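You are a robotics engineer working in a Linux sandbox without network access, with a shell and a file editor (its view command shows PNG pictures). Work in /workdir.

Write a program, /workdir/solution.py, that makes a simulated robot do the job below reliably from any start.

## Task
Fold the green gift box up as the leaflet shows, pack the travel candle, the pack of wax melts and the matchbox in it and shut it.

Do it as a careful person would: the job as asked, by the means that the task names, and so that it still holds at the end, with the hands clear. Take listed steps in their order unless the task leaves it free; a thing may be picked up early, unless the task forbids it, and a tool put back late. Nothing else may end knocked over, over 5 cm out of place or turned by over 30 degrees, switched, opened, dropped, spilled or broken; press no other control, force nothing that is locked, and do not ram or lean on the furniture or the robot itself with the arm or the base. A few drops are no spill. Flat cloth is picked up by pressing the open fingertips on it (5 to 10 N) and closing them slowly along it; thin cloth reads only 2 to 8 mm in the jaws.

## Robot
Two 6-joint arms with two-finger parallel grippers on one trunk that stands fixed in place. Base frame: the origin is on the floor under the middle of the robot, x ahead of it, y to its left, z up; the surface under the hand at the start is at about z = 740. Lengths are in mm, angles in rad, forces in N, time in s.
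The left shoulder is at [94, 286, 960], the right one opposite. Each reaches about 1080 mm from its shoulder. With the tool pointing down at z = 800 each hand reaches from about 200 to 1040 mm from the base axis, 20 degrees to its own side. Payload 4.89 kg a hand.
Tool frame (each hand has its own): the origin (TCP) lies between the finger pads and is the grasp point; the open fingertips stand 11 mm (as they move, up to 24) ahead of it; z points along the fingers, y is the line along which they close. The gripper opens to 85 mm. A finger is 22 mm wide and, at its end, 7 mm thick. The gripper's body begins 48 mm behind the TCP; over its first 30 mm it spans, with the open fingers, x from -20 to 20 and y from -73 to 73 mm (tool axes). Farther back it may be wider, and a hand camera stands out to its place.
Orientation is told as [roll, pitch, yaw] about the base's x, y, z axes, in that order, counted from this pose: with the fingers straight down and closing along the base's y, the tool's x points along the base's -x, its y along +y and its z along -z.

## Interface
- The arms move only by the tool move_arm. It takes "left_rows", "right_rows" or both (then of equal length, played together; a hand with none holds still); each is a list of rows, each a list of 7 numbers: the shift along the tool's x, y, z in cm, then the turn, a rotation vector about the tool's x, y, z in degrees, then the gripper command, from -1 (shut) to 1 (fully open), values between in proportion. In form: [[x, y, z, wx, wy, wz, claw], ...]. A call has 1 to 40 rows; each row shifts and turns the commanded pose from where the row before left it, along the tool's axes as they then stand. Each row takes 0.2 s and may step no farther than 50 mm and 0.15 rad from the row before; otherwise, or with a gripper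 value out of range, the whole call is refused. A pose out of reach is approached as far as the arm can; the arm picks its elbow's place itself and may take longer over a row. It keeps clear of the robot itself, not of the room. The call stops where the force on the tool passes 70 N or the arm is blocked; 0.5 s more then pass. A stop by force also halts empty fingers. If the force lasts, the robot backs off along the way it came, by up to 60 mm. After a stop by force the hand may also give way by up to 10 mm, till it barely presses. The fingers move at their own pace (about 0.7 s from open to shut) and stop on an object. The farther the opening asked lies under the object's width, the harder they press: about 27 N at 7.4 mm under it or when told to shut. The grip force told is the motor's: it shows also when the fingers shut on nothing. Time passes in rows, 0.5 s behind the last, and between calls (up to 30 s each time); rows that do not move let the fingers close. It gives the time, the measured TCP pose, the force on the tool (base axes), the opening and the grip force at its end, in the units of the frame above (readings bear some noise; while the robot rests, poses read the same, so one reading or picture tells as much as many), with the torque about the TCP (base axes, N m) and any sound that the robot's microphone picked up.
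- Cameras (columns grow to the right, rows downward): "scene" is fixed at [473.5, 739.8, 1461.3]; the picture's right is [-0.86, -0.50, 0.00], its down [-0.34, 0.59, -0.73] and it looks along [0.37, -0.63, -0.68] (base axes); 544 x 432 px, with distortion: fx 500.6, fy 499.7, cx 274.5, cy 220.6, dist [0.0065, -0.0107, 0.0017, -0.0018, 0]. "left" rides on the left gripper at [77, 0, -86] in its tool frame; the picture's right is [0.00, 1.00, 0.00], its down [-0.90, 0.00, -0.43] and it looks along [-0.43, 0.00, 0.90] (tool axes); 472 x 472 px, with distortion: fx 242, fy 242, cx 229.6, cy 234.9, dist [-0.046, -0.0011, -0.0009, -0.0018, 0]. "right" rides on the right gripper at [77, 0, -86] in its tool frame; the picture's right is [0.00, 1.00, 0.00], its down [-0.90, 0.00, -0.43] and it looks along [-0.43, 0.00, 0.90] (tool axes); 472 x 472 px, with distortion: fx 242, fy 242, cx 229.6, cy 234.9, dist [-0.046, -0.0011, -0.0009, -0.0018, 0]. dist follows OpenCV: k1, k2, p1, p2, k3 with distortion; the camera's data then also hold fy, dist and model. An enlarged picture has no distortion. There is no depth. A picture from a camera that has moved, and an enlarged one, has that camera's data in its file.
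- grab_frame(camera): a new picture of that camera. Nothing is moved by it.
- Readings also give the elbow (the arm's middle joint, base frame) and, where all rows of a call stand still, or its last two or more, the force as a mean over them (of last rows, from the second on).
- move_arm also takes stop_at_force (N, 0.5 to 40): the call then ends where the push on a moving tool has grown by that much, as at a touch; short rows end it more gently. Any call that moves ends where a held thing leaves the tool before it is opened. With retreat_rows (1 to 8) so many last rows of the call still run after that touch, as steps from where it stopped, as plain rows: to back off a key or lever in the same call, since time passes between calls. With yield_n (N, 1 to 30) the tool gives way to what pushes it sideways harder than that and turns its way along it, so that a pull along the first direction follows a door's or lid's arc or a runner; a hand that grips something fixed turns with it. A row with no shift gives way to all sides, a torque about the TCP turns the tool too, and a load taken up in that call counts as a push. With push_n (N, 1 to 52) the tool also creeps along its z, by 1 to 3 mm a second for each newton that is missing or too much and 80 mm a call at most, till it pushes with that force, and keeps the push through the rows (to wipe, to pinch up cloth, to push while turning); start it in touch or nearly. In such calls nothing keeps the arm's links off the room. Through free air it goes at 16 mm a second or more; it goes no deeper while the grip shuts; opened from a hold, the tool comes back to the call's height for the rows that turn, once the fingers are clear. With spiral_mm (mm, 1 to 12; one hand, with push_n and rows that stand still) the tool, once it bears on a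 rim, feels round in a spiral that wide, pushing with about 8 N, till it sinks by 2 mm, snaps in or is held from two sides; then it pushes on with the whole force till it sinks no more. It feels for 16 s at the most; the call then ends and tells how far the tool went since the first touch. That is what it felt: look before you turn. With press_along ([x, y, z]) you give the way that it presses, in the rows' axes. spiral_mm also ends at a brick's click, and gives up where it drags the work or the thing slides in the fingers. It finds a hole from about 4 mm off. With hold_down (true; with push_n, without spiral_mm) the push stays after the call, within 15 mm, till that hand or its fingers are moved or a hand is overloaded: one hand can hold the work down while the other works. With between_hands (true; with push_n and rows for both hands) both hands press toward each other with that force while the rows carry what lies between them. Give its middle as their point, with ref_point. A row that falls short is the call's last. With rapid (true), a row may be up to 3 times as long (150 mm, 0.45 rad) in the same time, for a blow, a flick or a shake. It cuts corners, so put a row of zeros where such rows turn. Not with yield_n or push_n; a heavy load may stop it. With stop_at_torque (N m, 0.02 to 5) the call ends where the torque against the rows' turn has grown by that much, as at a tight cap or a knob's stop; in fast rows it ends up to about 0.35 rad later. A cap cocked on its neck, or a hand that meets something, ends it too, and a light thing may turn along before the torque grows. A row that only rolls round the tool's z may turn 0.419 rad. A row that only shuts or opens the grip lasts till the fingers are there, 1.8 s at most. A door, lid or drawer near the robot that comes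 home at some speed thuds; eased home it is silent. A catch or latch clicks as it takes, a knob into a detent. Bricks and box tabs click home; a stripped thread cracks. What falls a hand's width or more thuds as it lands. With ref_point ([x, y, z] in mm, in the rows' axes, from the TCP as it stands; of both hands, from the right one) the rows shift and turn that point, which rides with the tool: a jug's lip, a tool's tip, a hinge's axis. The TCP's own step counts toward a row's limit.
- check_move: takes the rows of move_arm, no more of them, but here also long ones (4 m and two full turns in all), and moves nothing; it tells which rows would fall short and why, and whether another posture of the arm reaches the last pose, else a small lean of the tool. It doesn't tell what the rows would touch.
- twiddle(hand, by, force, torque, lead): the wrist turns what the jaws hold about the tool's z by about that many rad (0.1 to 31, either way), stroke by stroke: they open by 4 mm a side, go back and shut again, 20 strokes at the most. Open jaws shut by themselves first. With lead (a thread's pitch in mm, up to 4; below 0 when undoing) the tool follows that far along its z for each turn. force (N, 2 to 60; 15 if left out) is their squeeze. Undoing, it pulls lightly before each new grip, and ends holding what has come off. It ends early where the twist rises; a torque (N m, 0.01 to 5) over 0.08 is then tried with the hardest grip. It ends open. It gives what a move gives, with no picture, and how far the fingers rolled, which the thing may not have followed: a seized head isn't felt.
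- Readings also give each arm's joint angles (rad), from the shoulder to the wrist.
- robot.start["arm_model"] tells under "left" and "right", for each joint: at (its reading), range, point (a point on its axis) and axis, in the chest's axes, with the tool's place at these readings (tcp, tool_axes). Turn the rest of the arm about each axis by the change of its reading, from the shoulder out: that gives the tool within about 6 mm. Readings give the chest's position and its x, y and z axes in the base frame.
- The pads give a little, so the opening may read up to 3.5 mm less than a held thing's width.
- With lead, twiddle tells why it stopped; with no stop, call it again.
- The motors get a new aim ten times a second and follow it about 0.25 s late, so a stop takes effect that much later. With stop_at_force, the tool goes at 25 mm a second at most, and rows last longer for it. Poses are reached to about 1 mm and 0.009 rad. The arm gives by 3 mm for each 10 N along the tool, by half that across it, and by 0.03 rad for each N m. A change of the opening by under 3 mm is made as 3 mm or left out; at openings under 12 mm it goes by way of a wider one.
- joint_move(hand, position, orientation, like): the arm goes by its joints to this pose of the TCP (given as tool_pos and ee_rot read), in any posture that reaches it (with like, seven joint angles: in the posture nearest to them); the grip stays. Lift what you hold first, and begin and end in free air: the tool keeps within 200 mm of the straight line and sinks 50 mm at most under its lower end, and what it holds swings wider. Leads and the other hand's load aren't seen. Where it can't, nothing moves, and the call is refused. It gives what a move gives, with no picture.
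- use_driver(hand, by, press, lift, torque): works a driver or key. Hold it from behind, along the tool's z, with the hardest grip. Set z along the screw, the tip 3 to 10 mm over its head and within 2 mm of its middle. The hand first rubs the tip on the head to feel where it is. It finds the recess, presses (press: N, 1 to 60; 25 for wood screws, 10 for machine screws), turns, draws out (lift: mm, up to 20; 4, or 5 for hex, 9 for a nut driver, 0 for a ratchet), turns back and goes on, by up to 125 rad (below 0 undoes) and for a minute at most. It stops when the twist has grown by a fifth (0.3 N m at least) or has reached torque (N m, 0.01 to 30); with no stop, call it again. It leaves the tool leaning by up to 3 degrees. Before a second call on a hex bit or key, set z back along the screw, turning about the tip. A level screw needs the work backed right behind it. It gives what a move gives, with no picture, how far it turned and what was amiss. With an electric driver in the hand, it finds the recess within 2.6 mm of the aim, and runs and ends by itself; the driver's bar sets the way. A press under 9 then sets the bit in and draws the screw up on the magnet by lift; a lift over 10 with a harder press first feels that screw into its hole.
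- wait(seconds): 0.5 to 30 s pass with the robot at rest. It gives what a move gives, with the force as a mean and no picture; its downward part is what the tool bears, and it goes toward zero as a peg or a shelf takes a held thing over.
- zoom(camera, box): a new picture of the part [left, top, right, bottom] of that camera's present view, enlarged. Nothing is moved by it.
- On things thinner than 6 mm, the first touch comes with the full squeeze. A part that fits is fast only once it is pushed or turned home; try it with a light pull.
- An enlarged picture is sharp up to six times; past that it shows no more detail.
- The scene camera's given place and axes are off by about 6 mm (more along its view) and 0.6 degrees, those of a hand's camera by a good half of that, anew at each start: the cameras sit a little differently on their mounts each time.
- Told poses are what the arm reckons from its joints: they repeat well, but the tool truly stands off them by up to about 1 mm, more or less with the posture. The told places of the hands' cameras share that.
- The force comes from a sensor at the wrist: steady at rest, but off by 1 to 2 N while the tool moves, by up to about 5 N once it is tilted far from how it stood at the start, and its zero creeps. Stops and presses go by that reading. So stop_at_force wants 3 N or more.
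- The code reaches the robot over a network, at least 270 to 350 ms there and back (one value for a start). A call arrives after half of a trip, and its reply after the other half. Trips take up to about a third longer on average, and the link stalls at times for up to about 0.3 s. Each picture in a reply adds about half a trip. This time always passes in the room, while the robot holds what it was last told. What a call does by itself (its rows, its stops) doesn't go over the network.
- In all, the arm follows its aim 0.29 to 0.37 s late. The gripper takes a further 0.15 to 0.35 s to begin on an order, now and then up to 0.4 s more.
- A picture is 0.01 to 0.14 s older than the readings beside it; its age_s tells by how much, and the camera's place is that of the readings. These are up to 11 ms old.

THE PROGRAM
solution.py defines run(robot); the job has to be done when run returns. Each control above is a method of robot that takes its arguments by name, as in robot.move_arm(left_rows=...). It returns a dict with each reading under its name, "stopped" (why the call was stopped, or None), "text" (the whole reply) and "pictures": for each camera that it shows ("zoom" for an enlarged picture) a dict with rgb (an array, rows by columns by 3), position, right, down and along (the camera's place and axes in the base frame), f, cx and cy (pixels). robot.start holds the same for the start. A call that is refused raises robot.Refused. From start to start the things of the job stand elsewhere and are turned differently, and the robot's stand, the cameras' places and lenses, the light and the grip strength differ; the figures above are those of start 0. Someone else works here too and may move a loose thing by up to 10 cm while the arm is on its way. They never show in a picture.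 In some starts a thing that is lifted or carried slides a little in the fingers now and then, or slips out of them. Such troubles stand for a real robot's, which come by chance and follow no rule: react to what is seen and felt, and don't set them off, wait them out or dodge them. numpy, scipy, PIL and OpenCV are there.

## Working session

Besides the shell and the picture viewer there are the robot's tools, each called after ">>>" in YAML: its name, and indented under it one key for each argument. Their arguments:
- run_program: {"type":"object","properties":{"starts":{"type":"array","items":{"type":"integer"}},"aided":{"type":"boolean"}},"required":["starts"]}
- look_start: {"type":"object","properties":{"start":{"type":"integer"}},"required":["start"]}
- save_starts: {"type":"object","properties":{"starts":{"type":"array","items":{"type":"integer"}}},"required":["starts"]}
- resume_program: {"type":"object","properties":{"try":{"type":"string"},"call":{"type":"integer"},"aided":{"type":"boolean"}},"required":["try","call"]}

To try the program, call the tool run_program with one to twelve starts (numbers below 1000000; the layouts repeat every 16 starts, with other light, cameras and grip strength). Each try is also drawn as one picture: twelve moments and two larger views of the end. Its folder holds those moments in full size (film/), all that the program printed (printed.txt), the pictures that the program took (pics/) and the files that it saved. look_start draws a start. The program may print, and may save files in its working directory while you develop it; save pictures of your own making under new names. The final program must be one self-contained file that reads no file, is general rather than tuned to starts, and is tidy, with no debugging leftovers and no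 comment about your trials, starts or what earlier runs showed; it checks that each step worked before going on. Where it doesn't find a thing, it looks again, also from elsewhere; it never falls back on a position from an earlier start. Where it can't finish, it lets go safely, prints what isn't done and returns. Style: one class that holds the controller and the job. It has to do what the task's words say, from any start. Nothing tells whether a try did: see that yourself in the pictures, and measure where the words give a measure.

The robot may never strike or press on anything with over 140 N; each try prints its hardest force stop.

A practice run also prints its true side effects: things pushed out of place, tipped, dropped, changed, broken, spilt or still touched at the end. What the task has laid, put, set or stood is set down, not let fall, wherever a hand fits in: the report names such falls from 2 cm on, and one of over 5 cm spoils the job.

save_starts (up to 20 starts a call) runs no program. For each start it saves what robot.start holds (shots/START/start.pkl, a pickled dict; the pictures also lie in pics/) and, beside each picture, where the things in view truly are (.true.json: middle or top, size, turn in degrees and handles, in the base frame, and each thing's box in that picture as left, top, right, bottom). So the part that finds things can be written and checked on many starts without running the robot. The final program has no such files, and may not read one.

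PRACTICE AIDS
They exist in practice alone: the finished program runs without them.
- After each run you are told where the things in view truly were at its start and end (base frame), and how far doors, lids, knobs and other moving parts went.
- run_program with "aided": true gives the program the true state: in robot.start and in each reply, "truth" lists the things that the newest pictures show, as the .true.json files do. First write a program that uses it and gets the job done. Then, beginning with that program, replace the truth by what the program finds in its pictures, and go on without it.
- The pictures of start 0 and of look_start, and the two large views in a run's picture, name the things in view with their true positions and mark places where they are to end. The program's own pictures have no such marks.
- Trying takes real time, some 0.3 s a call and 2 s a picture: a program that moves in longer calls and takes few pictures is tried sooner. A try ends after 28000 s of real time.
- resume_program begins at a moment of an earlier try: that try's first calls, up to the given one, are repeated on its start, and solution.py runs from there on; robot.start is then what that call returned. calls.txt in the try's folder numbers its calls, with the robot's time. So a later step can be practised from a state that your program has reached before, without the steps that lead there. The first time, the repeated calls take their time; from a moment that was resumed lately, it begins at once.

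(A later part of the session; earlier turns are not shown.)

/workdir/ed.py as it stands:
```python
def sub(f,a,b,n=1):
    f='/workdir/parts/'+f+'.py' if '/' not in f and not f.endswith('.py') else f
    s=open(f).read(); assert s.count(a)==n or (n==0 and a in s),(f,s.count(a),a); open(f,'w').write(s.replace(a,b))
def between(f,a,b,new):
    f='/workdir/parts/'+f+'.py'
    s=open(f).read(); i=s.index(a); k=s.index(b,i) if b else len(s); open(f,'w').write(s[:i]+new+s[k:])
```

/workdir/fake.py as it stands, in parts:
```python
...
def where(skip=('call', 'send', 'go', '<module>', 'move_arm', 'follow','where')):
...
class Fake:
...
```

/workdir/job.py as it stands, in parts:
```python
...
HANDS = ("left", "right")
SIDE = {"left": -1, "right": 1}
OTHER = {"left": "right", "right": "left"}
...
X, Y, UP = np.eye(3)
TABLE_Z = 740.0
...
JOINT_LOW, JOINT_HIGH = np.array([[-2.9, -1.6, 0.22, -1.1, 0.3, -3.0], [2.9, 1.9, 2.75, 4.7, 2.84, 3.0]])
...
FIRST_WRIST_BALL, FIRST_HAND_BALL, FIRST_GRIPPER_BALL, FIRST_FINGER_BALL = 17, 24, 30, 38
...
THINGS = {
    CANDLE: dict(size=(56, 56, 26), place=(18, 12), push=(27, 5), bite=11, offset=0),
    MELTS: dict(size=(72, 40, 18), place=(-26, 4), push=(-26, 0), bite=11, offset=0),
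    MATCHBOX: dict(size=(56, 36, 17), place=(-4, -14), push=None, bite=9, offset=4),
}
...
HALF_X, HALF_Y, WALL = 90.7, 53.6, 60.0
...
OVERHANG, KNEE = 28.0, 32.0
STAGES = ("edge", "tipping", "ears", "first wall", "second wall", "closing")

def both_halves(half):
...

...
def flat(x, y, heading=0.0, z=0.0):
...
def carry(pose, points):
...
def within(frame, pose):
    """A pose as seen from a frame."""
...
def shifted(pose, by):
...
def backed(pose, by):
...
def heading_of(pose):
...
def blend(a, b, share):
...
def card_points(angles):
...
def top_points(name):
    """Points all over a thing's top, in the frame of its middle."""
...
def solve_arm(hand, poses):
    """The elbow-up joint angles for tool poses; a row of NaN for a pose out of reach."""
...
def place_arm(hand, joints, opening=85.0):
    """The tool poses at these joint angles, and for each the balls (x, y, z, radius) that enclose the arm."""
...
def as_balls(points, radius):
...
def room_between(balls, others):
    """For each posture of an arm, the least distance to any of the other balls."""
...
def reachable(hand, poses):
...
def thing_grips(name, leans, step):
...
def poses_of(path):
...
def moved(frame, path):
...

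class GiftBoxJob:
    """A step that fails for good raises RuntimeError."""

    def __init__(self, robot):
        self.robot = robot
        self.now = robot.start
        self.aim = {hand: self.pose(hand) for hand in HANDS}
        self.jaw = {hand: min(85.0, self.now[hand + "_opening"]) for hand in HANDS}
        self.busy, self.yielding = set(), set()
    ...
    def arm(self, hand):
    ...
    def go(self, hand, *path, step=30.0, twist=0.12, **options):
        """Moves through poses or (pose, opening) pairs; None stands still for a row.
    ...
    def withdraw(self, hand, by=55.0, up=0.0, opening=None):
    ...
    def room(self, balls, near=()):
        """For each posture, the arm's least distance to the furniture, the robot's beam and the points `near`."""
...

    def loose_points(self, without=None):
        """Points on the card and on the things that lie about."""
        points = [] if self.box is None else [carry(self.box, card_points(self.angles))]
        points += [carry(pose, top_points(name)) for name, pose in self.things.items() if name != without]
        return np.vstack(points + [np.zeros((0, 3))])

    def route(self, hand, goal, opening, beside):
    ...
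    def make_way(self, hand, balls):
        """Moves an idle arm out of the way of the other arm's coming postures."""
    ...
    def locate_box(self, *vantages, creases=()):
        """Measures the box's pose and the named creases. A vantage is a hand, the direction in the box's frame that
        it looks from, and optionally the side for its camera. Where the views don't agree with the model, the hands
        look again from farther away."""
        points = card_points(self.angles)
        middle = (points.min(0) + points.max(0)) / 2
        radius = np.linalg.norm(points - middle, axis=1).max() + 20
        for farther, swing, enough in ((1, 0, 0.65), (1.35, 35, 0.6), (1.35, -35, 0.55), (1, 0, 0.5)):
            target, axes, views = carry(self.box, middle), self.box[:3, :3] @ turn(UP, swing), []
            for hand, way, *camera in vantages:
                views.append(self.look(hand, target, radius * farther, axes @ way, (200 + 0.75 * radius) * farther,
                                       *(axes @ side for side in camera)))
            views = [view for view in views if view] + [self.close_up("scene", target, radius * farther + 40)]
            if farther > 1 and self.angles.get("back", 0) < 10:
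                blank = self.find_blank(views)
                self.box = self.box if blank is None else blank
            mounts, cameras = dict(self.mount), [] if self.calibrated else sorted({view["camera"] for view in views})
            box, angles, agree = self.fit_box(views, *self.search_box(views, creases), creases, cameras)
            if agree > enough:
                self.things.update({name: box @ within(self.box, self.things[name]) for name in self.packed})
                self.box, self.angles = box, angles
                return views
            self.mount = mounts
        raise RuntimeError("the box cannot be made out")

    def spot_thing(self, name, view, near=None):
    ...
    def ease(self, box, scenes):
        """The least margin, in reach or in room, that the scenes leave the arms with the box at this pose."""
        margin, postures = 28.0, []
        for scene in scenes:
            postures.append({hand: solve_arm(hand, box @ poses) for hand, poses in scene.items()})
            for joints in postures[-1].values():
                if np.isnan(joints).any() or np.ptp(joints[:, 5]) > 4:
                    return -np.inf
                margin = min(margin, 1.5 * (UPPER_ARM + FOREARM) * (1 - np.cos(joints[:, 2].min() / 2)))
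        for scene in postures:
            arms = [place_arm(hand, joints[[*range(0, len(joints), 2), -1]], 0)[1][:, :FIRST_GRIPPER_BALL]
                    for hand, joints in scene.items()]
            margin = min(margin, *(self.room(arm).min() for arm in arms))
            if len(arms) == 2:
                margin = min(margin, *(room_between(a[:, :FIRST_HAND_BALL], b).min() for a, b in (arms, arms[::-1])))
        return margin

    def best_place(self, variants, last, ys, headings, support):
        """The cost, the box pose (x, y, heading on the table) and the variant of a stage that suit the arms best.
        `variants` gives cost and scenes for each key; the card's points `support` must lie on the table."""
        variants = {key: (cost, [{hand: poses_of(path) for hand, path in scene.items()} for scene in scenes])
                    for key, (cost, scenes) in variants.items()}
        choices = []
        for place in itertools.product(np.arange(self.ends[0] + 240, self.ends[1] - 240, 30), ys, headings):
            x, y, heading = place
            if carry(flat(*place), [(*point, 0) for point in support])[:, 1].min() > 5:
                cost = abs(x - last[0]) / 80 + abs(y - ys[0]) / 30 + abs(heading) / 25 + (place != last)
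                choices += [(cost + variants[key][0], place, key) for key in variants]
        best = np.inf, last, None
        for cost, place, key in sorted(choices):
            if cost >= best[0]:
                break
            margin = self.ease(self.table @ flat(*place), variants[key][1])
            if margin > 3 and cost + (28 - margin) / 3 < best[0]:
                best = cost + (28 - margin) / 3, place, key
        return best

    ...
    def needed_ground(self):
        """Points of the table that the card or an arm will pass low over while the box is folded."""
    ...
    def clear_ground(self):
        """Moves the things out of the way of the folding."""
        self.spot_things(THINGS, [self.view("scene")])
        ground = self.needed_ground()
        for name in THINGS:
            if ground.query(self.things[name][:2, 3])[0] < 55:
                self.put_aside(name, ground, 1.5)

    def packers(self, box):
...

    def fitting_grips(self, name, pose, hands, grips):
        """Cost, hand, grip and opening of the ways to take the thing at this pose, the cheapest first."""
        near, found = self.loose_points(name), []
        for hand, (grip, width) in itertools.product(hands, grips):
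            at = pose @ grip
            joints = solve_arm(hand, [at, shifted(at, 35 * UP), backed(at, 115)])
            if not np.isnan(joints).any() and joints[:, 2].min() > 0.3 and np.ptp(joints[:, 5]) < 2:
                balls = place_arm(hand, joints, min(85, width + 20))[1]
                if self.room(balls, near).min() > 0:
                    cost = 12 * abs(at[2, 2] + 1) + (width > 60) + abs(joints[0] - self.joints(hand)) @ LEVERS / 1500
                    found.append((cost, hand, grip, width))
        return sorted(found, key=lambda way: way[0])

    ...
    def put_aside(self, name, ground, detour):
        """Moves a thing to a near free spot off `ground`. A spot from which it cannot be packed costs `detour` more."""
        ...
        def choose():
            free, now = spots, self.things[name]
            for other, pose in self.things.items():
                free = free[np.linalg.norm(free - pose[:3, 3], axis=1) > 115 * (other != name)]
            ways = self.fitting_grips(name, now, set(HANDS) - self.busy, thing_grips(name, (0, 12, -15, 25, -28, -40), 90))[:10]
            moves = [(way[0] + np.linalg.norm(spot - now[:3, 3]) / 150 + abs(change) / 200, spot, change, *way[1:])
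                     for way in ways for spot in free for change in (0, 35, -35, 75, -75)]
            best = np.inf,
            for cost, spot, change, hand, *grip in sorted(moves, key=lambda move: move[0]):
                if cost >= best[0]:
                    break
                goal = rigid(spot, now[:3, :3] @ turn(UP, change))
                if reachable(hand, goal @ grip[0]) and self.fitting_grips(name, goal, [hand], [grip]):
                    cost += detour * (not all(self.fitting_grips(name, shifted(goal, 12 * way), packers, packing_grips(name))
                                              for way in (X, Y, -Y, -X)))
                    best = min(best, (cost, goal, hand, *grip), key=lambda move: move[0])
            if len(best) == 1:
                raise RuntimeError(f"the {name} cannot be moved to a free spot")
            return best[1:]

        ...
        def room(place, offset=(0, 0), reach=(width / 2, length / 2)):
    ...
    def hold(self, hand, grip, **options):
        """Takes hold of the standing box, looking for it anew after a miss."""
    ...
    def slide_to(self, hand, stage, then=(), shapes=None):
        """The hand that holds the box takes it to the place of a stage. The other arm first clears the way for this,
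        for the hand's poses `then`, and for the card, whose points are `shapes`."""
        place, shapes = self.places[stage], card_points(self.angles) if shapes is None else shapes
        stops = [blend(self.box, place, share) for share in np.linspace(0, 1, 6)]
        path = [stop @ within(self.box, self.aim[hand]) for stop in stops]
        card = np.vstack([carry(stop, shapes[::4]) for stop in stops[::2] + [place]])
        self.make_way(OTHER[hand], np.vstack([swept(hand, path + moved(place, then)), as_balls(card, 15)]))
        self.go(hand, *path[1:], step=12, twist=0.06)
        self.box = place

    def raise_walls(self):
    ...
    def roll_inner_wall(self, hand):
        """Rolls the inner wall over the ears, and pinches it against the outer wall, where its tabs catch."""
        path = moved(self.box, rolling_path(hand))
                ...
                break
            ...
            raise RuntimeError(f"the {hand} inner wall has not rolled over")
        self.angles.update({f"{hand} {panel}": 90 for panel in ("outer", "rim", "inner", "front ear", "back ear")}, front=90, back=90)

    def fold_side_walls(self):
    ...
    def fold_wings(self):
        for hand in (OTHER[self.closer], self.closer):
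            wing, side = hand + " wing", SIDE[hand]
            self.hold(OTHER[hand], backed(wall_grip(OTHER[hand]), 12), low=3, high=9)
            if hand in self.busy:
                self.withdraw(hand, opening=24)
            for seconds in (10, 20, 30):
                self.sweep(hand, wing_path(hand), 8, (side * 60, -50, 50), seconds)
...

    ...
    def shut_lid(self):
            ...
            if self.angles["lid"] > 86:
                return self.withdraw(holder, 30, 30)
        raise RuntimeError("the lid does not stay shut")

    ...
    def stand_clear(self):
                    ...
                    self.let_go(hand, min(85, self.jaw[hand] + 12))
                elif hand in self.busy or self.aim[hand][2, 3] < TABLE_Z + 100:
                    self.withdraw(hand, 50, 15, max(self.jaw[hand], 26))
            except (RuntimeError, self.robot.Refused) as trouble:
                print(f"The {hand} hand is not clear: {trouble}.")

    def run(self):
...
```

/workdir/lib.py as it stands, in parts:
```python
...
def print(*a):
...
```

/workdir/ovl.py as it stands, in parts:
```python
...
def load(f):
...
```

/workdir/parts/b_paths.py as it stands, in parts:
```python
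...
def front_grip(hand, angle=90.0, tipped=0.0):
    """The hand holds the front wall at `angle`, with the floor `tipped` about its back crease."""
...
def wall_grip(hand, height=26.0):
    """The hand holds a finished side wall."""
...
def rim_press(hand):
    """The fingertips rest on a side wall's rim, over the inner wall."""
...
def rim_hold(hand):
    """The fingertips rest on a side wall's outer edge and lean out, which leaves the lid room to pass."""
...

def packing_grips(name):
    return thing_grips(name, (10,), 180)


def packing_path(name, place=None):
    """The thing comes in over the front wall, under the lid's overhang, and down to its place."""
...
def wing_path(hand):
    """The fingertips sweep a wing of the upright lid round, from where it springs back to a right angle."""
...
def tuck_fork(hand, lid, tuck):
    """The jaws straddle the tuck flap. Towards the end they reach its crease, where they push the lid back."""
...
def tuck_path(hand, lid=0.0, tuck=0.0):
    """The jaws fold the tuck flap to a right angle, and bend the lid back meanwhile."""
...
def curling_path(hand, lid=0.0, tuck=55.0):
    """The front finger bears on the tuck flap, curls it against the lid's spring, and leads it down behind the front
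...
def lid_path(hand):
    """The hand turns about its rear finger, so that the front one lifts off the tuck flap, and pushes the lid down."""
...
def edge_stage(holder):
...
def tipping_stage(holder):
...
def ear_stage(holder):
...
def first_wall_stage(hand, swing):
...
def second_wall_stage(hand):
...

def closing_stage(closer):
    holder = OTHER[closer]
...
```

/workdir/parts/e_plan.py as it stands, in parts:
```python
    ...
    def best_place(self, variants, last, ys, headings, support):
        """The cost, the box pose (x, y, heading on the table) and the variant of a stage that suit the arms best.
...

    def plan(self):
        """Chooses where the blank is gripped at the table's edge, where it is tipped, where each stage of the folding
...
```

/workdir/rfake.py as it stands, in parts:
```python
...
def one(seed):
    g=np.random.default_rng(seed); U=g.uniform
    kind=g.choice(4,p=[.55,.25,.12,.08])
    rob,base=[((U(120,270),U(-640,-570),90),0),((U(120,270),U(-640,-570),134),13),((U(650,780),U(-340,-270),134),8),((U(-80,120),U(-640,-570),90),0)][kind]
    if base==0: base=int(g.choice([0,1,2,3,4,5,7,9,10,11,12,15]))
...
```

```bash
cd /workdir && python3 - <<'E'
from ed import *
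sub('a_head','"second wall", "closing")','"second wall", "packing", "closing")')
between('b_paths','def closing_stage(closer):','class GiftBoxJob' if 'class GiftBoxJob' in open('/workdir/parts/b_paths.py').read() else None,'''def packing_stage(closer):
    holder = OTHER[closer]
    return [{closer: [backed(wall_grip(closer), 60), wall_grip(closer)], holder: wing_path(holder)},
            {closer: [pose for name in THINGS for pose in packing_path(name)]}, {holder: [wall_grip(holder)]},
            *({hand: [shifted(rim_press(hand), 30 * UP)]} for hand in HANDS)]


def closing_stage(closer):
    holder = OTHER[closer]
    return [{holder: [backed(wall_grip(holder), 60), wall_grip(holder)],
             closer: wing_path(closer) + tuck_path(closer) + [backed(tuck_fork(closer, *angles), 50) for angles in ((0, 0), (8, 52))]},
            {holder: [shifted(rim_hold(holder), 40 * UP), rim_hold(holder)],
             closer: curling_path(closer) + lid_path(closer)}, {closer: [wall_grip(closer)]}]


''')
between('e_plan','    def plan(self):',None,'''    def working_place(self, variants, last, corner=(65, -10)):
        return self.best_place(variants, last, (105, 90, 120, 78, 68), range(-80, 81, 5), both_halves([corner]))

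    def finishing_places(self, last):
        """Where the box is packed and where it is shut: one place for both if there is one."""
        corner = HALF_X, -40
        both = self.working_place({closer: (0, packing_stage(closer) + closing_stage(closer)) for closer in HANDS}, last, corner)
        if np.isfinite(both[0]):
            return both, (0, *both[1:])
        packing = [self.working_place({closer: (0, packing_stage(closer))}, last, corner) for closer in HANDS]
        closing = [self.working_place({closer: (0, closing_stage(closer))}, first[1], corner) for closer, first in zip(HANDS, packing)]
        return min(zip(packing, closing), key=lambda pair: pair[0][0] + pair[1][0])

    def plan(self):
        """Chooses where the blank is gripped at the table's edge, where it is tipped, where each stage of the folding
        is done, and which hand holds it first and which shuts it."""
        options = []
        for holder in HANDS:
            ears = self.working_place({0: (0, ear_stage(holder))}, (within(self.table, self.box)[0, 3],))
            first = self.working_place({swing: (swing / 20, first_wall_stage(holder, swing)) for swing in (0, 30, 65)}, ears[1])
            second = self.working_place({0: (0, second_wall_stage(OTHER[holder]))}, first[1])
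            tip = self.best_place({0: (0, tipping_stage(holder))}, ears[1], (0, -20, 30, -38), np.arange(-75, 76, 7.5),
                                  both_halves([(30, HALF_Y), (62, 255)]))
            edge = self.best_place({0: (0, edge_stage(holder))}, ears[1], (HALF_Y - OVERHANG,), (0,), [(0, 0)])
            stages = edge, tip, ears, first, second, *self.finishing_places(second[1])
            options.append((sum(stage[0] for stage in stages), holder, stages))
        cost, self.holder, stages = min(options)
        if np.isinf(cost):
            raise RuntimeError("the table has no place where both hands can fold the box")
        self.places = {name: self.table @ flat(*stage[1]) for name, stage in zip(STAGES, stages)}
        self.swing, self.closer = stages[3][2], stages[-1][2]

''')
E
tail -5 parts/b_paths.py; tail -8 parts/e_plan.py; head -5 parts/f_things.py; grep -n "def survey\|def needed_ground" parts/*.py; git -C /workdir status 2>/dev/null | head -1; grep -n '"closing"\|STAGES' parts/*.py
```

```text
             closer: wing_path(closer) + tuck_path(closer) + [backed(tuck_fork(closer, *angles), 50) for angles in ((0, 0), (8, 52))]},
            {holder: [shifted(rim_hold(holder), 40 * UP), rim_hold(holder)],
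             closer: curling_path(closer) + lid_path(closer)}, {closer: [wall_grip(closer)]}]


            stages = edge, tip, ears, first, second, *self.finishing_places(second[1])
            options.append((sum(stage[0] for stage in stages), holder, stages))
        cost, self.holder, stages = min(options)
        if np.isinf(cost):
            raise RuntimeError("the table has no place where both hands can fold the box")
        self.places = {name: self.table @ flat(*stage[1]) for name, stage in zip(STAGES, stages)}
        self.swing, self.closer = stages[3][2], stages[-1][2]


    def survey(self):
        """Finds the table, the blank, the things and whatever else stands about, and plans the work."""
        views = [self.view(camera, picture) for camera, picture in self.first_pictures.items()]
        self.find_table(views)
parts/f_things.py:2:    def survey(self):
parts/f_things.py:41:    def needed_ground(self):
parts/a_head.py:45:STAGES = ("edge", "tipping", "ears", "first wall", "second wall", "packing", "closing")
parts/e_plan.py:70:        self.places = {name: self.table @ flat(*stage[1]) for name, stage in zip(STAGES, stages)}
parts/f_things.py:44:        stops = [self.box, *self.drag_stops(), *(self.places[stage] for stage in STAGES[1:-1])]
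parts/f_things.py:47:        points += [carry(blend(stops[-1], self.places["closing"], share), FACES["floor"] * 1.3) for share in (0.3, 0.7, 1)]
parts/f_things.py:50:        for stage, scenes in zip(STAGES, (edge_stage(self.holder), tipping_stage(self.holder), ear_stage(self.holder),
parts/f_things.py:133:        packers, height = self.packers(self.places["closing"]), THINGS[name]["size"][2]
parts/g_fold.py:246:        self.slide_to(first, "closing")
```

```bash
cd /workdir && python3 - <<'E'
from ed import *
sub('f_things','STAGES[1:-1]','STAGES[1:-2]')
sub('f_things','self.places["closing"], share)','self.places["packing"], share)')
sub('f_things','self.packers(self.places["closing"])','self.packers(self.places["packing"])')
sub('g_fold','self.slide_to(first, "closing")','self.slide_to(first, "packing")')
sub('g_fold','''        self.go(hand, *path[1:], step=12, twist=0.06)
        self.box = place
''','''        self.go(hand, *path[1:], step=12, twist=0.06)
        self.note_box(place)
''')
sub('d_see','''                self.things.update({name: box @ within(self.box, self.things[name]) for name in self.packed})
                self.box, self.angles = box, angles
                return views
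            self.mount = mounts
        raise RuntimeError("the box cannot be made out")
''','''                self.note_box(box)
                self.angles = angles
                return views
            self.mount = mounts
        raise RuntimeError("the box cannot be made out")

    def note_box(self, box):
        """What is packed moves with the box."""
        self.things.update({name: box @ within(self.box, self.things[name]) for name in self.packed})
        self.box = box
''')
sub('g_fold','''            wing, side = hand + " wing", SIDE[hand]
            self.hold(''','''            wing, side = hand + " wing", SIDE[hand]
            if hand == self.closer and not np.allclose(self.places["packing"], self.places["closing"]):
                self.slide_to(hand, "closing")
                self.locate_box((OTHER[hand], (-0.35 * side, -0.5, 1)), creases=("lid",))
            self.hold(''')
sub('g_fold','return self.withdraw(holder, 30, 30)','return self.withdraw(holder, 30, 30)')
sub('z_run','''                elif hand in self.busy or self.aim[hand][2, 3] < TABLE_Z + 100:
                    self.withdraw(hand, 50, 15, max(self.jaw[hand], 26))
''','''                elif hand in self.busy or self.aim[hand][2, 3] < TABLE_Z + 100:
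                    self.withdraw(hand, 50, 15, max(self.jaw[hand], 26))
                if self.box is not None:
                    self.make_way(hand, as_balls(carry(self.box, card_points(self.angles))[::4], 100))
''')
E
./build; sed -i 's/kind=g.choice(4,p=\[.55,.25,.12,.08\])/kind=g.choice(5,p=[.55,.25,.12,.08,0]) if seed<1000 else seed\/\/1000-1/; s/((U(-80,120),U(-640,-570),90),0)\]\[kind\]/((U(-80,120),U(-640,-570),90),0),((U(120,270),U(-640,-570),46),0)][kind]/' rfake.py; grep -n "kind" rfake.py; time python3 rfake.py 2000 30
```

```text
7:    kind=g.choice(5,p=[.55,.25,.12,.08,0]) if seed<1000 else seed//1000-1
8:    rob,base=[((U(120,270),U(-640,-570),90),0),((U(120,270),U(-640,-570),134),13),((U(650,780),U(-340,-270),134),8),((U(-80,120),U(-640,-570),90),0),((U(120,270),U(-640,-570),46),0)][kind]
30:    return f"{seed} k{kind} rob({rob[0]:.0f},{rob[1]:.0f}) takes {takes} calls {f.n} cpu {time.time()-t:.0f}"+''.join('\n'+l[:210] for l in lines[-3:]), bool(lines) or takes>7
2002 k1 rob(219,-629) takes 5 calls 311 cpu 19
   277 ['sweep:1580', 'fold_wings:1708', 'g:77', 'one:26'] {'right room': (-2, 4)}
2010 k1 rob(168,-623) takes 5 calls 335 cpu 20
   92 ['slide_to:1538', 'raise_walls:1544', 'g:77', 'one:26'] {'right unreachable': (16, array([ 481., -366.,  776.]), array([-0.6,  0.7,  2.8,  3.8,  0.8, -2.2]))}
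2011 k1 rob(222,-623) takes 5 calls 318 cpu 17
   63 ['slide_to:1538', 'raise_walls:1544', 'g:77', 'one:26'] {'right unreachable': (14, array([ 486., -354.,  776.]), array([-0.5,  0.8,  2.7,  4. ,  0.9, -2. ])), 'right jump': (19, array([-0.5,  0.8,  2.7,  
2014 k1 rob(160,-603) takes 4 calls 315 cpu 18
   72 ['slide_to:1538', 'raise_walls:1544', 'g:77', 'one:26'] {'right unreachable': (17, array([ 478., -345.,  776.]), array([-0.6,  0.7,  2.8,  3.8,  0.8, -2.2]))}
2017 k1 rob(242,-608) takes 5 calls 318 cpu 14
   75 ['slide_to:1538', 'raise_walls:1544', 'g:77', 'one:26'] {'right unreachable': (16, array([ 480., -345.,  776.]), array([-0.6,  0.7,  2.8,  3.9,  0.9, -2.1]))}
2020 k1 rob(250,-590) takes 1 calls 207 cpu 8
   FAIL pack the things RuntimeError('the travel candle cannot be moved to a free spot') ['pack:1371', 'put_aside:1346', 'choose:1342']
2027 k1 rob(132,-605) takes 6 calls 348 cpu 19
   314 ['sweep:1580', 'fold_wings:1708', 'g:77', 'one:26'] {'right room': (-6, 4)}
7 of 30 flagged
real	4m3.293s
user	7m54.156s
sys	0m0.260s
```

```bash
cd /workdir && cat > /tmp/dbg.py <<'E'
import sys; sys.path.insert(0,'/workdir')
import rfake
from fake import *
old=GiftBoxJob.put_aside
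def pa(s,name,ground,detour):
    W=lambda p:'(%.0f,%.0f,%.0f)'%(*within(s.table,p)[:2,3],heading_of(within(s.table,p)))
    ways=s.fitting_grips(name,s.things[name],set(HANDS)-s.busy,thing_grips(name,(0,12,-15,25,-28,-40),90))
    print(name,W(s.things[name]),'base',s.things[name][:2,3].round(),'detour',detour,'box',W(s.box),'ways',[(w[1],round(np.degrees(np.arccos(-w[2][2,2])))) for w in ways][:8],'d',[round(np.linalg.norm(s.things[name][:2,3]-(60,k*420))) for k in (1,-1)],file=sys.stderr)
    return old(s,name,ground,detour)
GiftBoxJob.put_aside=pa
for k in sys.argv[1:]: print(rfake.one(int(k))[0])
E
python3 /tmp/dbg.py 0 2020; python3 - <<'E'
import pickle
d=pickle.load(open('/workdir/shots/13/start.pkl','rb'))
for j in d['arm_model']['right']['joints'] if 'joints' in d['arm_model']['right'] else [d['arm_model']['right']]: print(j if not isinstance(j,dict) else j.get('range',j))
E
```

```text
0 k1 rob(122,-583) takes 4 calls 316 cpu 18
2020 k1 rob(250,-590) takes 1 calls 207 cpu 8
   FAIL pack the things RuntimeError('the travel candle cannot be moved to a free spot') ['pa:9', 'put_aside:1346', 'choose:1342']
[[-2.96706, 2.96706], [-1.65806, 1.95477], [0.0, 0.0], [0.03491, 2.86234], [-1.15192, 4.76475], [-2.96706, 2.96706], [-3.05433, 3.05433]]travel candle (-276,136,109) base [ 794. -213.] detour 1.5 box (-77,212,58) ways [('right', 0), ('right', 0), ('right', 0), ('right', 0), ('right', 0), ('right', 0), ('right', 0), ('right', 0)] d [969, 763]
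matchbox (344,147,-9) base [ 464. -580.] detour 1.5 box (114,200,48) ways [('right', 0), ('right', 0), ('right', 0), ('right', 0), ('right', 12), ('right', 15), ('right', 12), ('right', 12)] d [1079, 435]
travel candle (-332,295,137) base [1041. -197.] detour 20 box (120,105,35) ways [] d [1158, 1006]
```

```bash
cd /workdir && python3 - <<'E'
from ed import *
sub('a_head','''"packing", "closing")
''','''"packing", "closing")
OPEN_BOX = {"front": 90, "back": 90, **{f"{hand} {panel}": 90 for hand in HANDS
                                        for panel in ("outer", "rim", "inner", "front ear", "back ear")}}
''')
sub('c_move','''    def loose_points(self, without=None):
        """Points on the card and on the things that lie about."""
        points = [] if self.box is None else [carry(self.box, card_points(self.angles))]
        points += [carry(pose, top_points(name)) for name, pose in self.things.items() if name != without]
        return np.vstack(points + [np.zeros((0, 3))])
''','''    def loose_points(self, without=None, card=None):
        """Points on the things that lie about and on the card, which is where it is now unless its points are given."""
        if card is None:
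            card = np.zeros((0, 3)) if self.box is None else carry(self.box, card_points(self.angles))
        return np.vstack([card] + [carry(pose, top_points(name)) for name, pose in self.things.items() if name != without])
''')
sub('f_things','''        """Moves the things out of the way of the folding."""''','''        """Moves the things that lie in the way of the folding, or that the open box would put out of reach."""''')
sub('f_things','''        ground = self.needed_ground()
        for name in THINGS:
            if ground.query(self.things[name][:2, 3])[0] < 55:
                self.put_aside(name, ground, 1.5)
''','''        ground = self.needed_ground()
        for name in THINGS:
            if ground.query(self.things[name][:2, 3])[0] < 55 or not self.in_reach(name, self.things[name], HANDS, moving_grips(name)):
                self.put_aside(name, ground, 1.5)
''')
sub('f_things','''    def fitting_grips(self, name, pose, hands, grips):
        """Cost, hand, grip and opening of the ways to take the thing at this pose, the cheapest first."""
        near, found = self.loose_points(name), []
''','''    def in_reach(self, name, pose, hands, grips):
        """Whether the thing can be taken at and about this pose while the box stands open at its place for packing."""
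        card = carry(self.places["packing"], card_points(OPEN_BOX))
        return all(self.fitting_grips(name, shifted(pose, 12 * way), hands, grips, card) for way in (X, Y, -Y, -X))

    def fitting_grips(self, name, pose, hands, grips, card=None):
        """Cost, hand, grip and opening of the ways to take the thing at this pose, the cheapest first."""
        near, found = self.loose_points(name, card), []
''')
sub('f_things','''thing_grips(name, (0, 12, -15, 25, -28, -40), 90))[:10]''','''moving_grips(name))[:10]''')
sub('f_things','''                    cost += detour * (not all(self.fitting_grips(name, shifted(goal, 12 * way), packers, packing_grips(name))
                                              for way in (X, Y, -Y, -X)))
''','''                    if not self.in_reach(name, goal, packers, packing_grips(name)):
                        cost += detour if self.in_reach(name, goal, [hand], [grip]) else detour + 4
''')
sub('b_paths' if 'def packing_grips' in open('/workdir/parts/b_paths.py').read() else 'a_head','''def packing_grips(name):''','''def moving_grips(name):
    return thing_grips(name, (0, 12, -15, 25, -28, -40), 90)


def packing_grips(name):''')
sub('g_fold','''        self.angles.update({f"{hand} {panel}": 90 for panel in ("outer", "rim", "inner", "front ear", "back ear")}, front=90, back=90)
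''','''        self.angles.update({name: angle for name, angle in OPEN_BOX.items() if not name.startswith(OTHER[hand])})
''')
sub('e_plan','''    def best_place(self, variants, last, ys, headings, support):''','''    def best_place(self, variants, last, ys, headings, support, allowed=lambda place: True):''')
sub('e_plan','''            if margin > 3 and cost + (28 - margin) / 3 < best[0]:''','''            if margin > 3 and cost + (28 - margin) / 3 < best[0] and allowed(place):''')
sub('e_plan','''    def working_place(''','''    def can_slide(self, hand, grip, start, end):
        return reachable(hand, [self.table @ blend(flat(*start), flat(*end), share) @ grip for share in np.linspace(0, 1, 12)])

    def working_place(''')
sub('e_plan','''(HALF_Y - OVERHANG,), (0,), [(0, 0)])''','''(HALF_Y - OVERHANG,), (0,), [(0, 0)],
                                   lambda place: np.isfinite(tip[0]) and self.can_slide(holder, front_grip(holder, 50), place, tip[1]))''')
E
./build; python3 /tmp/dbg.py 2020 2010 2011 2014 2017; cat > /tmp/dbg2.py <<'E'
import sys; sys.path.insert(0,'/workdir')
import rfake
from fake import *
old=Fake.move_arm
def mv(s,**kw):
    r=old(s,**kw); j=s.job
    if 'sweep' in ' '.join(where()):
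        for h in HANDS:
            B=place_arm(h,s.q[h],s.op[h])[1]
            rs=[j.room(np.where(np.arange(30)[None,:,None]==k,B[:,:30],[600,0,1500,1]))[0] for k in range(30)]
            if min(rs)<3: k=int(np.argmin(rs)); print(h,k,min(rs),B[0,k],carry(np.linalg.inv(j.table),B[0,k,:3]),file=sys.stderr)
    return r
Fake.move_arm=mv
for k in sys.argv[1:]: print(rfake.one(int(k))[0])
E
python3 /tmp/dbg2.py 2027 2002
```

```text
2020 k1 rob(250,-590) takes 5 calls 326 cpu 11
2010 k1 rob(168,-623) takes 5 calls 335 cpu 18
2011 k1 rob(222,-623) takes 6 calls 330 cpu 18
2014 k1 rob(160,-603) takes 4 calls 315 cpu 17
   72 ['slide_to:1553', 'raise_walls:1559', 'g:77', 'one:26'] {'right unreachable': (20, array([ 475., -352.,  776.]), array([-0.6,  0.7,  2.8,  3.7,  0.8, -2.3]))}
2017 k1 rob(242,-608) takes 5 calls 318 cpu 13
   75 ['slide_to:1553', 'raise_walls:1559', 'g:77', 'one:26'] {'right unreachable': (22, array([ 474., -359.,  776.]), array([-0.6,  0.7,  2.8,  3.7,  0.8, -2.3]))}
2027 k1 rob(132,-605) takes 6 calls 348 cpu 18
   314 ['mv:6', 'sweep:1595', 'fold_wings:1723', 'g:77'] {'right room': (-6, 4)}
2002 k1 rob(219,-629) takes 5 calls 311 cpu 16
   277 ['mv:6', 'sweep:1595', 'fold_wings:1723', 'g:77'] {'right room': (-2, 4)}travel candle (-332,295,137) base [1041. -197.] detour 1.5 box (114,200,48) ways [('right', 25), ('right', 25), ('right', 28), ('right', 40), ('right', 40), ('right', 40)] d [1158, 1006]
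matchbox (344,147,-9) base [ 464. -580.] detour 1.5 box (114,200,48) ways [('right', 0), ('right', 0), ('right', 0), ('right', 0), ('right', 12), ('right', 15), ('right', 15), ('right', 12)] d [1079, 435]
travel candle (-357,66,-76) base [ 861. -101.] detour 1.5 box (106,218,123) ways [('left', 12), ('left', 12), ('left', 12), ('left', 15), ('left', 15), ('right', 0), ('right', 0), ('right', 0)] d [955, 862]
matchbox (252,304,37) base [ 609. -704.] detour 1.5 box (106,218,123) ways [('right', 0), ('right', 0), ('right', 0), ('right', 0), ('right', 12), ('right', 12), ('right', 12), ('right', 15)] d [1251, 618]
travel candle (-193,406,75) base [1029. -416.] detour 1.5 box (81,143,-5) ways [('right', 25), ('right', 25), ('right', 28), ('right', 28), ('right', 28), ('right', 40), ('right', 40), ('right', 40)] d [1280, 969]
matchbox (329,238,-109) base [ 546. -675.] detour 1.5 box (81,143,-5) ways [('right', 0), ('right', 0), ('right', 0), ('right', 0), ('right', 12), ('right', 15), ('right', 15), ('right', 12)] d [1198, 549]
travel candle (-395,195,75) base [1018. -124.] detour 20 box (150,90,35) ways [('right', 25), ('right', 40)] d [1102, 1002]
travel candle (-167,357,84) base [ 918. -432.] detour 1.5 box (4,154,-27) ways [('right', 0), ('right', 0), ('right', 0), ('right', 0), ('right', 0), ('right', 0), ('right', 0), ('right', 0)] d [1209, 858]
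travel candle (-181,243,15) base [ 907. -287.] detour 1.5 box (108,161,-20) ways [('right', 0), ('right', 0), ('right', 0), ('right', 0), ('right', 0), ('right', 0), ('right', 0), ('right', 0)] d [1103, 857]
matchbox (346,183,-68) base [ 497. -624.] detour 1.5 box (108,161,-20) ways [('right', 0), ('right', 0), ('right', 0), ('right', 0), ('right', 12), ('right', 12), ('right', 15), ('right', 12)] d [1132, 482]
```

```bash
cd /workdir && sed -n 1590,1600p job.py; cat > /tmp/dbg2.py <<'E'
import sys; sys.path.insert(0,'/workdir')
import rfake
from fake import *
old=GiftBoxJob.sweep
def sw(j,h,path,*a):
    P=poses_of(moved(j.box,path)); P=[blend(P[0],P[1],t) for t in (0,.25,.5,.75)]+list(P[1:4])
    for p in P:
        q=solve_arm(h,p); B=place_arm(h,q,0)[1]
        rs=[j.room(np.where(np.arange(30)[None,:,None]==k,B[:,:30],[600,0,1500,1]))[0] for k in range(30)]
        if min(rs)<12: k=int(np.argmin(rs)); print(h,k,round(min(rs)),B[0,k],carry(np.linalg.inv(j.table),B[0,k,:3]),q,file=sys.stderr)
    return old(j,h,path,*a)
GiftBoxJob.sweep=sw
for k in sys.argv[1:]: print(rfake.one(int(k))[0])
E
python3 /tmp/dbg2.py 2027 2002
```

```text
    def sweep(self, hand, path, back, away, seconds):
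        """Folds a flap along the path with shut fingertips, lets the crease set, and backs off."""
        path = moved(self.box, path)
        self.travel(hand, path[0], 0, then=path)
        self.go(hand, *path[1:], step=12)
        self.wait(seconds)
        self.go(hand, *path[:-back:-1], step=15)
        self.go(hand, shifted(self.aim[hand], self.box[:3, :3] @ away))
        self.settle(hand)

2027 k1 rob(132,-605) takes 6 calls 348 cpu 18
   314 ['sweep:1595', 'sw:11', 'fold_wings:1723', 'g:77'] {'right room': (-6, 4)}
2002 k1 rob(219,-629) takes 5 calls 311 cpu 16
   277 ['sweep:1595', 'sw:11', 'fold_wings:1723', 'g:77'] {'right room': (-2, 4)}right 23 5 [ 650.5 -809.  1039.5   45. ] [262.4 424.8 299.5] [[-0.8  0.7  1.3  1.2  1.1 -2.2]]
right 23 1 [ 652.5 -796.6 1032.    45. ] [252.2 417.6 292. ] [[-0.8  0.7  1.4  1.3  1.1 -2.2]]
right 23 0 [ 654.4 -784.3 1024.5   45. ] [241.9 410.4 284.5] [[-0.7  0.7  1.4  1.3  1.1 -2.2]]
right 24 -5 [ 660.6 -797.5 1037.4   43. ] [247.1 424.1 297.4] [[-0.7  0.7  1.4  1.3  1.1 -2.2]]
right 24 -6 [ 662.6 -785.1 1029.9   43. ] [236.9 416.9 289.9] [[-0.7  0.7  1.4  1.4  1.  -2.2]]
right 24 4 [ 651.9 -788.3 1029.9   43. ] [246.6 411.4 289.9] [[-0.7  0.7  1.5  1.4  1.1 -2.2]]
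right 26 12 [ 723.3 -766.6 1009.    43. ] [267.7 423.4 269. ] [[-0.7  0.8  1.1  1.1  1.1 -2.2]]
right 26 9 [ 724.1 -754.1 1001.5   43. ] [258.1 415.3 261.5] [[-0.7  0.8  1.1  1.2  1.1 -2.2]]
right 23 2 [ 732.3 -769.7 1017.    45. ] [263.8 432.  277. ] [[-0.7  0.8  1.1  1.2  1.1 -2.2]]
right 23 -2 [ 733.1 -757.3 1009.5   45. ] [254.2 424.  269.5] [[-0.6  0.8  1.2  1.2  1.1 -2.2]]
right 23 9 [ 722.7 -761.3 1009.4   45. ] [264.3 419.3 269.4] [[-0.7  0.8  1.2  1.2  1.1 -2.2]]
```

```bash
cd /workdir && python3 - <<'E'
from ed import *
sub('e_plan','''            arms = [place_arm(hand, joints[[*range(0, len(joints), 2), -1]], 0)[1][:, :FIRST_GRIPPER_BALL]
                    for hand, joints in scene.items()]
''','''            arms = [place_arm(hand, joints, 0)[1][:, :FIRST_GRIPPER_BALL] for hand, joints in scene.items()]
''')
sub('e_plan','''        return reachable(hand, [self.table @ blend(flat(*start), flat(*end), share) @ grip for share in np.linspace(0, 1, 12)])
''','''        path = [self.table @ blend(flat(*start), flat(*end), share) @ grip for share in np.linspace(0, 1, 12)]
        return (solve_arm(hand, path)[:, 2] < JOINT_HIGH[2] - 0.04).all()
''')
E
./build; (time python3 rfake.py 2000 30; time python3 rfake.py 5000 14) 2>&1 | grep -v "^$\|user\|sys"
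```

```text
2002 k1 rob(219,-629) takes 12 calls 326 cpu 26
   FAIL pack the things RuntimeError('the travel candle does not get into the box') ['one:26', 'g:77', 'pack_things:1379']
2006 k1 rob(165,-615) takes 0 calls 6 cpu 12
   FAIL find the blank and the things RuntimeError('the table has no place where both hands can fold the box') ['g:77', 'survey:1221', 'plan:1194']
2010 k1 rob(168,-623) takes 0 calls 6 cpu 11
   FAIL find the blank and the things RuntimeError('the table has no place where both hands can fold the box') ['g:77', 'survey:1221', 'plan:1194']
2011 k1 rob(222,-623) takes 0 calls 6 cpu 10
   FAIL find the blank and the things RuntimeError('the table has no place where both hands can fold the box') ['g:77', 'survey:1221', 'plan:1194']
2012 k1 rob(174,-620) takes 0 calls 6 cpu 11
   FAIL find the blank and the things RuntimeError('the table has no place where both hands can fold the box') ['g:77', 'survey:1221', 'plan:1194']
2016 k1 rob(158,-612) takes 2 calls 76 cpu 15
   FAIL raise the front and back walls RuntimeError('the right hand has no clear way') ['raise_walls:1561', 'pin:1469', 'travel:751']
2019 k1 rob(171,-572) takes 4 calls 323 cpu 15
   170 ['withdraw:672', 'fold_side_walls:1678', 'g:77', 'one:26'] {'right unreachable': (1, array([ 435., -472.,  830.]), array([-0.4,  0.4,  2.7,  3.7,  1.7,  0.2]))}
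2021 k1 rob(209,-618) takes 0 calls 6 cpu 10
   FAIL find the blank and the things RuntimeError('the table has no place where both hands can fold the box') ['g:77', 'survey:1221', 'plan:1194']
2023 k1 rob(137,-609) takes 0 calls 6 cpu 10
   FAIL find the blank and the things RuntimeError('the table has no place where both hands can fold the box') ['g:77', 'survey:1221', 'plan:1194']
2024 k1 rob(166,-584) takes 5 calls 337 cpu 17
   184 ['withdraw:672', 'fold_side_walls:1678', 'g:77', 'one:26'] {'right unreachable': (1, array([ 445., -523.,  830.]), array([-0.7,  0.4,  2.8,  3.6,  1.4, -0.3]))}
10 of 30 flagged
real	4m2.697s
5000 k4 rob(176,-591) takes 0 calls 6 cpu 13
   3 ['travel:752', 'look:842', 'roam:1116', 'survey:1203'] {'right room': (-2, 0)}
   FAIL find the blank and the things RuntimeError('the table has no place where both hands can fold the box') ['g:77', 'survey:1221', 'plan:1194']
5001 k4 rob(139,-582) takes 0 calls 6 cpu 14
   3 ['travel:752', 'look:842', 'roam:1116', 'survey:1203'] {'right room': (-15, 0)}
   FAIL find the blank and the things RuntimeError('the table has no place where both hands can fold the box') ['g:77', 'survey:1221', 'plan:1194']
5002 k4 rob(246,-571) takes 0 calls 6 cpu 12
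   3 ['travel:752', 'look:842', 'roam:1116', 'survey:1203'] {'right room': (-116, 0)}
   FAIL find the blank and the things RuntimeError('the table has no place where both hands can fold the box') ['g:77', 'survey:1221', 'plan:1194']
5003 k4 rob(235,-598) takes 0 calls 6 cpu 15
   3 ['travel:752', 'look:842', 'roam:1116', 'survey:1203'] {'right room': (-168, 0)}
   FAIL find the blank and the things RuntimeError('the table has no place where both hands can fold the box') ['g:77', 'survey:1221', 'plan:1194']
5004 k4 rob(125,-609) takes 0 calls 6 cpu 14
   3 ['travel:752', 'look:842', 'roam:1116', 'survey:1203'] {'right room': (-61, 0)}
   FAIL find the blank and the things RuntimeError('the table has no place where both hands can fold the box') ['g:77', 'survey:1221', 'plan:1194']
5005 k4 rob(138,-576) takes 0 calls 6 cpu 12
   3 ['travel:752', 'look:842', 'roam:1116', 'survey:1203'] {'right room': (-67, 0)}
   FAIL find the blank and the things RuntimeError('the table has no place where both hands can fold the box') ['g:77', 'survey:1221', 'plan:1194']
5006 k4 rob(199,-630) takes 0 calls 6 cpu 16
   3 ['travel:752', 'look:842', 'roam:1116', 'survey:1203'] {'right room': (-27, 0)}
   FAIL find the blank and the things RuntimeError('the table has no place where both hands can fold the box') ['g:77', 'survey:1221', 'plan:1194']
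5007 k4 rob(225,-575) takes 0 calls 6 cpu 12
   3 ['travel:752', 'look:842', 'roam:1116', 'survey:1203'] {'right room': (-143, 0)}
   FAIL find the blank and the things RuntimeError('the table has no place where both hands can fold the box') ['g:77', 'survey:1221', 'plan:1194']
5008 k4 rob(124,-578) takes 0 calls 6 cpu 13
   3 ['travel:752', 'look:842', 'roam:1116', 'survey:1203'] {'right room': (-54, 0)}
   FAIL find the blank and the things RuntimeError('the table has no place where both hands can fold the box') ['g:77', 'survey:1221', 'plan:1194']
5009 k4 rob(239,-604) takes 0 calls 6 cpu 14
   3 ['travel:752', 'look:842', 'roam:1116', 'survey:1203'] {'right room': (-113, 0)}
   FAIL find the blank and the things RuntimeError('the table has no place where both hands can fold the box') ['g:77', 'survey:1221', 'plan:1194']
5010 k4 rob(250,-629) takes 0 calls 6 cpu 16
   3 ['travel:752', 'look:842', 'roam:1116', 'survey:1203'] {'right room': (-104, 0)}
   FAIL find the blank and the things RuntimeError('the table has no place where both hands can fold the box') ['g:77', 'survey:1221', 'plan:1194']
5011 k4 rob(146,-570) takes 0 calls 6 cpu 13
   3 ['travel:752', 'look:842', 'roam:1116', 'survey:1203'] {'right room': (-72, 0)}
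   FAIL find the blank and the things RuntimeError('the table has no place where both hands can fold the box') ['g:77', 'survey:1221', 'plan:1194']
5012 k4 rob(263,-632) takes 0 calls 6 cpu 18
   3 ['travel:752', 'look:842', 'roam:1116', 'survey:1203'] {'right room': (-133, 0)}
   FAIL find the blank and the things RuntimeError('the table has no place where both hands can fold the box') ['g:77', 'survey:1221', 'plan:1194']
5013 k4 rob(235,-619) takes 0 calls 6 cpu 15
   3 ['travel:752', 'look:842', 'roam:1116', 'survey:1203'] {'right room': (-94, 0)}
   FAIL find the blank and the things RuntimeError('the table has no place where both hands can fold the box') ['g:77', 'survey:1221', 'plan:1194']
14 of 14 flagged
real	1m39.997s
```

```bash
cd /workdir && python3 - <<'E'
from ed import *
sub('e_plan','''            if margin > 3 and cost + (28 - margin) / 3 < best[0] and allowed(place):
                best = cost + (28 - margin) / 3, place, key
''','''            if margin > -8:
                cost += (28 - margin) / 3 + TIGHT * (margin < 3) + TIGHT * (not suits(place))
                best = min(best, (cost, place, key), key=lambda choice: choice[0])
''')
sub('e_plan','allowed=lambda place: True','suits=lambda place: True')
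sub('e_plan','''        if np.isfinite(both[0]):
            return both, (0, *both[1:])
''','''        if both[0] < TIGHT:
            return both, (0, *both[1:])
''')
sub('e_plan','''        return min(zip(packing, closing), key=''','''        return min((both, (0, *both[1:])), *zip(packing, closing), key=''')
sub('a_head','''OPEN_BOX =''','''# What a place costs the plan if it leaves an arm next to no room.
TIGHT = 15
OPEN_BOX =''')
E
./build; (time python3 rfake.py 2000 30) 2>&1 | grep -v "^$\|user\|sys"
```

```text
2002 k1 rob(219,-629) takes 12 calls 326 cpu 28
   FAIL pack the things RuntimeError('the travel candle does not get into the box') ['one:26', 'g:77', 'pack_things:1382']
2010 k1 rob(168,-623) takes 5 calls 335 cpu 19
   92 ['slide_to:1556', 'raise_walls:1562', 'g:77', 'one:26'] {'right unreachable': (16, array([ 481., -366.,  776.]), array([-0.6,  0.7,  2.8,  3.8,  0.8, -2.2]))}
2011 k1 rob(222,-623) takes 5 calls 319 cpu 18
   76 ['slide_to:1556', 'raise_walls:1562', 'g:77', 'one:26'] {'right unreachable': (14, array([ 486., -354.,  776.]), array([-0.5,  0.8,  2.7,  4. ,  0.9, -2. ])), 'right jump': (19, array([-0.5,  0.8,  2.7,  
2016 k1 rob(158,-612) takes 2 calls 76 cpu 16
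   FAIL raise the front and back walls RuntimeError('the right hand has no clear way') ['raise_walls:1564', 'pin:1472', 'travel:753']
2019 k1 rob(171,-572) takes 4 calls 323 cpu 15
   170 ['withdraw:674', 'fold_side_walls:1681', 'g:77', 'one:26'] {'right unreachable': (1, array([ 435., -472.,  830.]), array([-0.4,  0.4,  2.7,  3.7,  1.7,  0.2]))}
2024 k1 rob(166,-584) takes 5 calls 337 cpu 18
   184 ['withdraw:674', 'fold_side_walls:1681', 'g:77', 'one:26'] {'right unreachable': (1, array([ 445., -523.,  830.]), array([-0.7,  0.4,  2.8,  3.6,  1.4, -0.3]))}
6 of 30 flagged
real	4m34.567s
```

```bash
cd /workdir && python3 /tmp/dbg.py 2002 2>&1 | cut -c1-200; cat > /tmp/dbg3.py <<'E'
import sys; sys.path.insert(0,'/workdir')
import rfake
from fake import *
old=GiftBoxJob.plan
def pl(s):
    old(s); W=lambda p:'(%.0f,%.0f,%.0f)'%(*within(s.table,p)[:2,3],heading_of(within(s.table,p)))
    print(' '.join(map(W,s.places.values())),s.holder,s.closer,s.swing,file=sys.stderr)
GiftBoxJob.plan=pl
oldt=GiftBoxJob.travel
def tr(s,hand,goal,*a,**k):
    try: return oldt(s,hand,goal,*a,**k)
    except RuntimeError as e:
        q=solve_arm(hand,goal); B=place_arm(hand,q,0)[1]
        print(where(),e,s.joints(hand),q,'room',s.room(B),s.room(B,s.loose_points()),'other',room_between(B,s.arm(OTHER[hand])),s.busy,s.joints(OTHER[hand]),file=sys.stderr); raise
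GiftBoxJob.travel=tr
for k in sys.argv[1:]: print(rfake.one(int(k))[0])
E
python3 /tmp/dbg3.py 2016 2002 2010 2011 2019 2024 2>&1 | cut -c1-250
```

```text
travel candle (-366,117,-131) base [943. -98.] detour 1.5 box (-21,138,-10) ways [('right', 12), ('right', 12), ('right', 12), ('right', 12), ('right', 15), ('right', 15), ('right', 15), ('right', 25)
matchbox (297,302,136) base [ 616. -703.] detour 1.5 box (-21,138,-10) ways [('right', 0), ('right', 0), ('right', 0), ('right', 12), ('right', 0), ('right', 15), ('right', 12), ('right', 15)] d [1253
travel candle (-395,70,154) base [929. -44.] detour 20 box (-60,105,50) ways [('left', 25), ('left', 25), ('left', 25), ('left', 28), ('left', 28), ('left', 28), ('left', 28), ('right', 25)] d [986, 9
travel candle (-270,120,79) base [ 879. -169.] detour 20 box (-60,105,50) ways [('left', 28), ('left', 25), ('left', 25), ('right', 15), ('left', 40), ('left', 40)] d [1008, 856]
travel candle (-270,120,79) base [ 879. -169.] detour 20 box (-60,105,50) ways [('left', 28), ('left', 25), ('left', 25), ('right', 15), ('left', 40), ('left', 40)] d [1008, 856]
travel candle (-270,120,79) base [ 879. -169.] detour 20 box (-60,105,50) ways [('left', 28), ('left', 25), ('left', 25), ('right', 15), ('left', 40), ('left', 40)] d [1008, 856]
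travel candle (-270,120,79) base [ 879. -169.] detour 20 box (-60,105,50) ways [('left', 28), ('left', 25), ('left', 25), ('right', 15), ('left', 40), ('left', 40)] d [1008, 856]
travel candle (-270,120,79) base [ 879. -169.] detour 20 box (-60,105,50) ways [('left', 28), ('left', 25), ('left', 25), ('right', 15), ('left', 40), ('left', 40)] d [1008, 856]
travel candle (-270,120,79) base [ 879. -169.] detour 20 box (-60,105,50) ways [('left', 28), ('left', 25), ('left', 25), ('right', 15), ('left', 40), ('left', 40)] d [1008, 856]
travel candle (-270,120,79) base [ 879. -169.] detour 20 box (-60,105,50) ways [('left', 28), ('left', 25), ('left', 25), ('right', 15), ('left', 40), ('left', 40)] d [1008, 856]
travel candle (-270,120,79) base [ 879. -169.] detour 20 box (-60,105,50) ways [('left', 28), ('left', 25), ('left', 25), ('right', 15), ('left', 40), ('left', 40)] d [1008, 856]
travel candle (-270,120,79) base [ 879. -169.] detour 20 box (-60,105,50) ways [('left', 28), ('left', 25), ('left', 25), ('right', 15), ('left', 40), ('left', 40)] d [1008, 856]
2002 k1 rob(219,-629) takes 12 calls 326 cpu 27
   FAIL pack the things RuntimeError('the travel candle does not get into the box') ['one:26', 'g:77', 'pack_things:1382']
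(120,26,0) (60,0,53) (180,68,55) (90,68,45) (-30,105,-10) (90,90,35) (90,90,35) left right 0
['tr:14', 'pin:1472', 'raise_walls:1564', 'g:77'] the right hand has no clear way [-0.4  0.4  1.3  1.2  1.2 -2.8] [[-0.3  1.   1.   1.5  1.1 -0.7]] room [16.8] [16.8] other [12.2] {'left'} [ 1.1  1.   1.5  3.2  2.  -0.7]
(-60,26,0) (60,30,60) (60,90,35) (-60,68,40) (-60,90,65) (-60,105,50) (-60,90,20) right right 65
(-120,26,0) (30,0,53) (120,105,35) (-90,68,40) (-90,90,70) (90,90,35) (90,90,35) right right 65
(-60,26,0) (90,0,53) (90,105,35) (-30,68,40) (-30,90,60) (150,90,35) (150,90,35) right right 65
(30,26,0) (60,0,53) (120,68,45) (120,68,5) (30,105,-5) (60,90,30) (60,90,30) left right 0
(60,26,0) (60,-0,53) (150,68,50) (150,68,25) (0,105,-5) (60,90,30) (60,90,30) left right 0
2016 k1 rob(158,-612) takes 2 calls 76 cpu 15
   FAIL raise the front and back walls RuntimeError('the right hand has no clear way') ['pin:1472', 'tr:11', 'travel:753']
2002 k1 rob(219,-629) takes 12 calls 326 cpu 26
   FAIL pack the things RuntimeError('the travel candle does not get into the box') ['one:26', 'g:77', 'pack_things:1382']
2010 k1 rob(168,-623) takes 5 calls 335 cpu 18
   92 ['slide_to:1556', 'raise_walls:1562', 'g:77', 'one:26'] {'right unreachable': (16, array([ 481., -366.,  776.]), array([-0.6,  0.7,  2.8,  3.8,  0.8, -2.2]))}
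2011 k1 rob(222,-623) takes 5 calls 319 cpu 19
   76 ['slide_to:1556', 'raise_walls:1562', 'g:77', 'one:26'] {'right unreachable': (14, array([ 486., -354.,  776.]), array([-0.5,  0.8,  2.7,  4. ,  0.9, -2. ])), 'right jump': (19, array([-0.5,  0.8,  2.7,  
2019 k1 rob(171,-572) takes 4 calls 323 cpu 14
   170 ['withdraw:674', 'fold_side_walls:1681', 'g:77', 'one:26'] {'right unreachable': (1, array([ 435., -472.,  830.]), array([-0.4,  0.4,  2.7,  3.7,  1.7,  0.2]))}
2024 k1 rob(166,-584) takes 5 calls 337 cpu 18
   184 ['withdraw:674', 'fold_side_walls:1681', 'g:77', 'one:26'] {'right unreachable': (1, array([ 445., -523.,  830.]), array([-0.7,  0.4,  2.8,  3.6,  1.4, -0.3]))}
```

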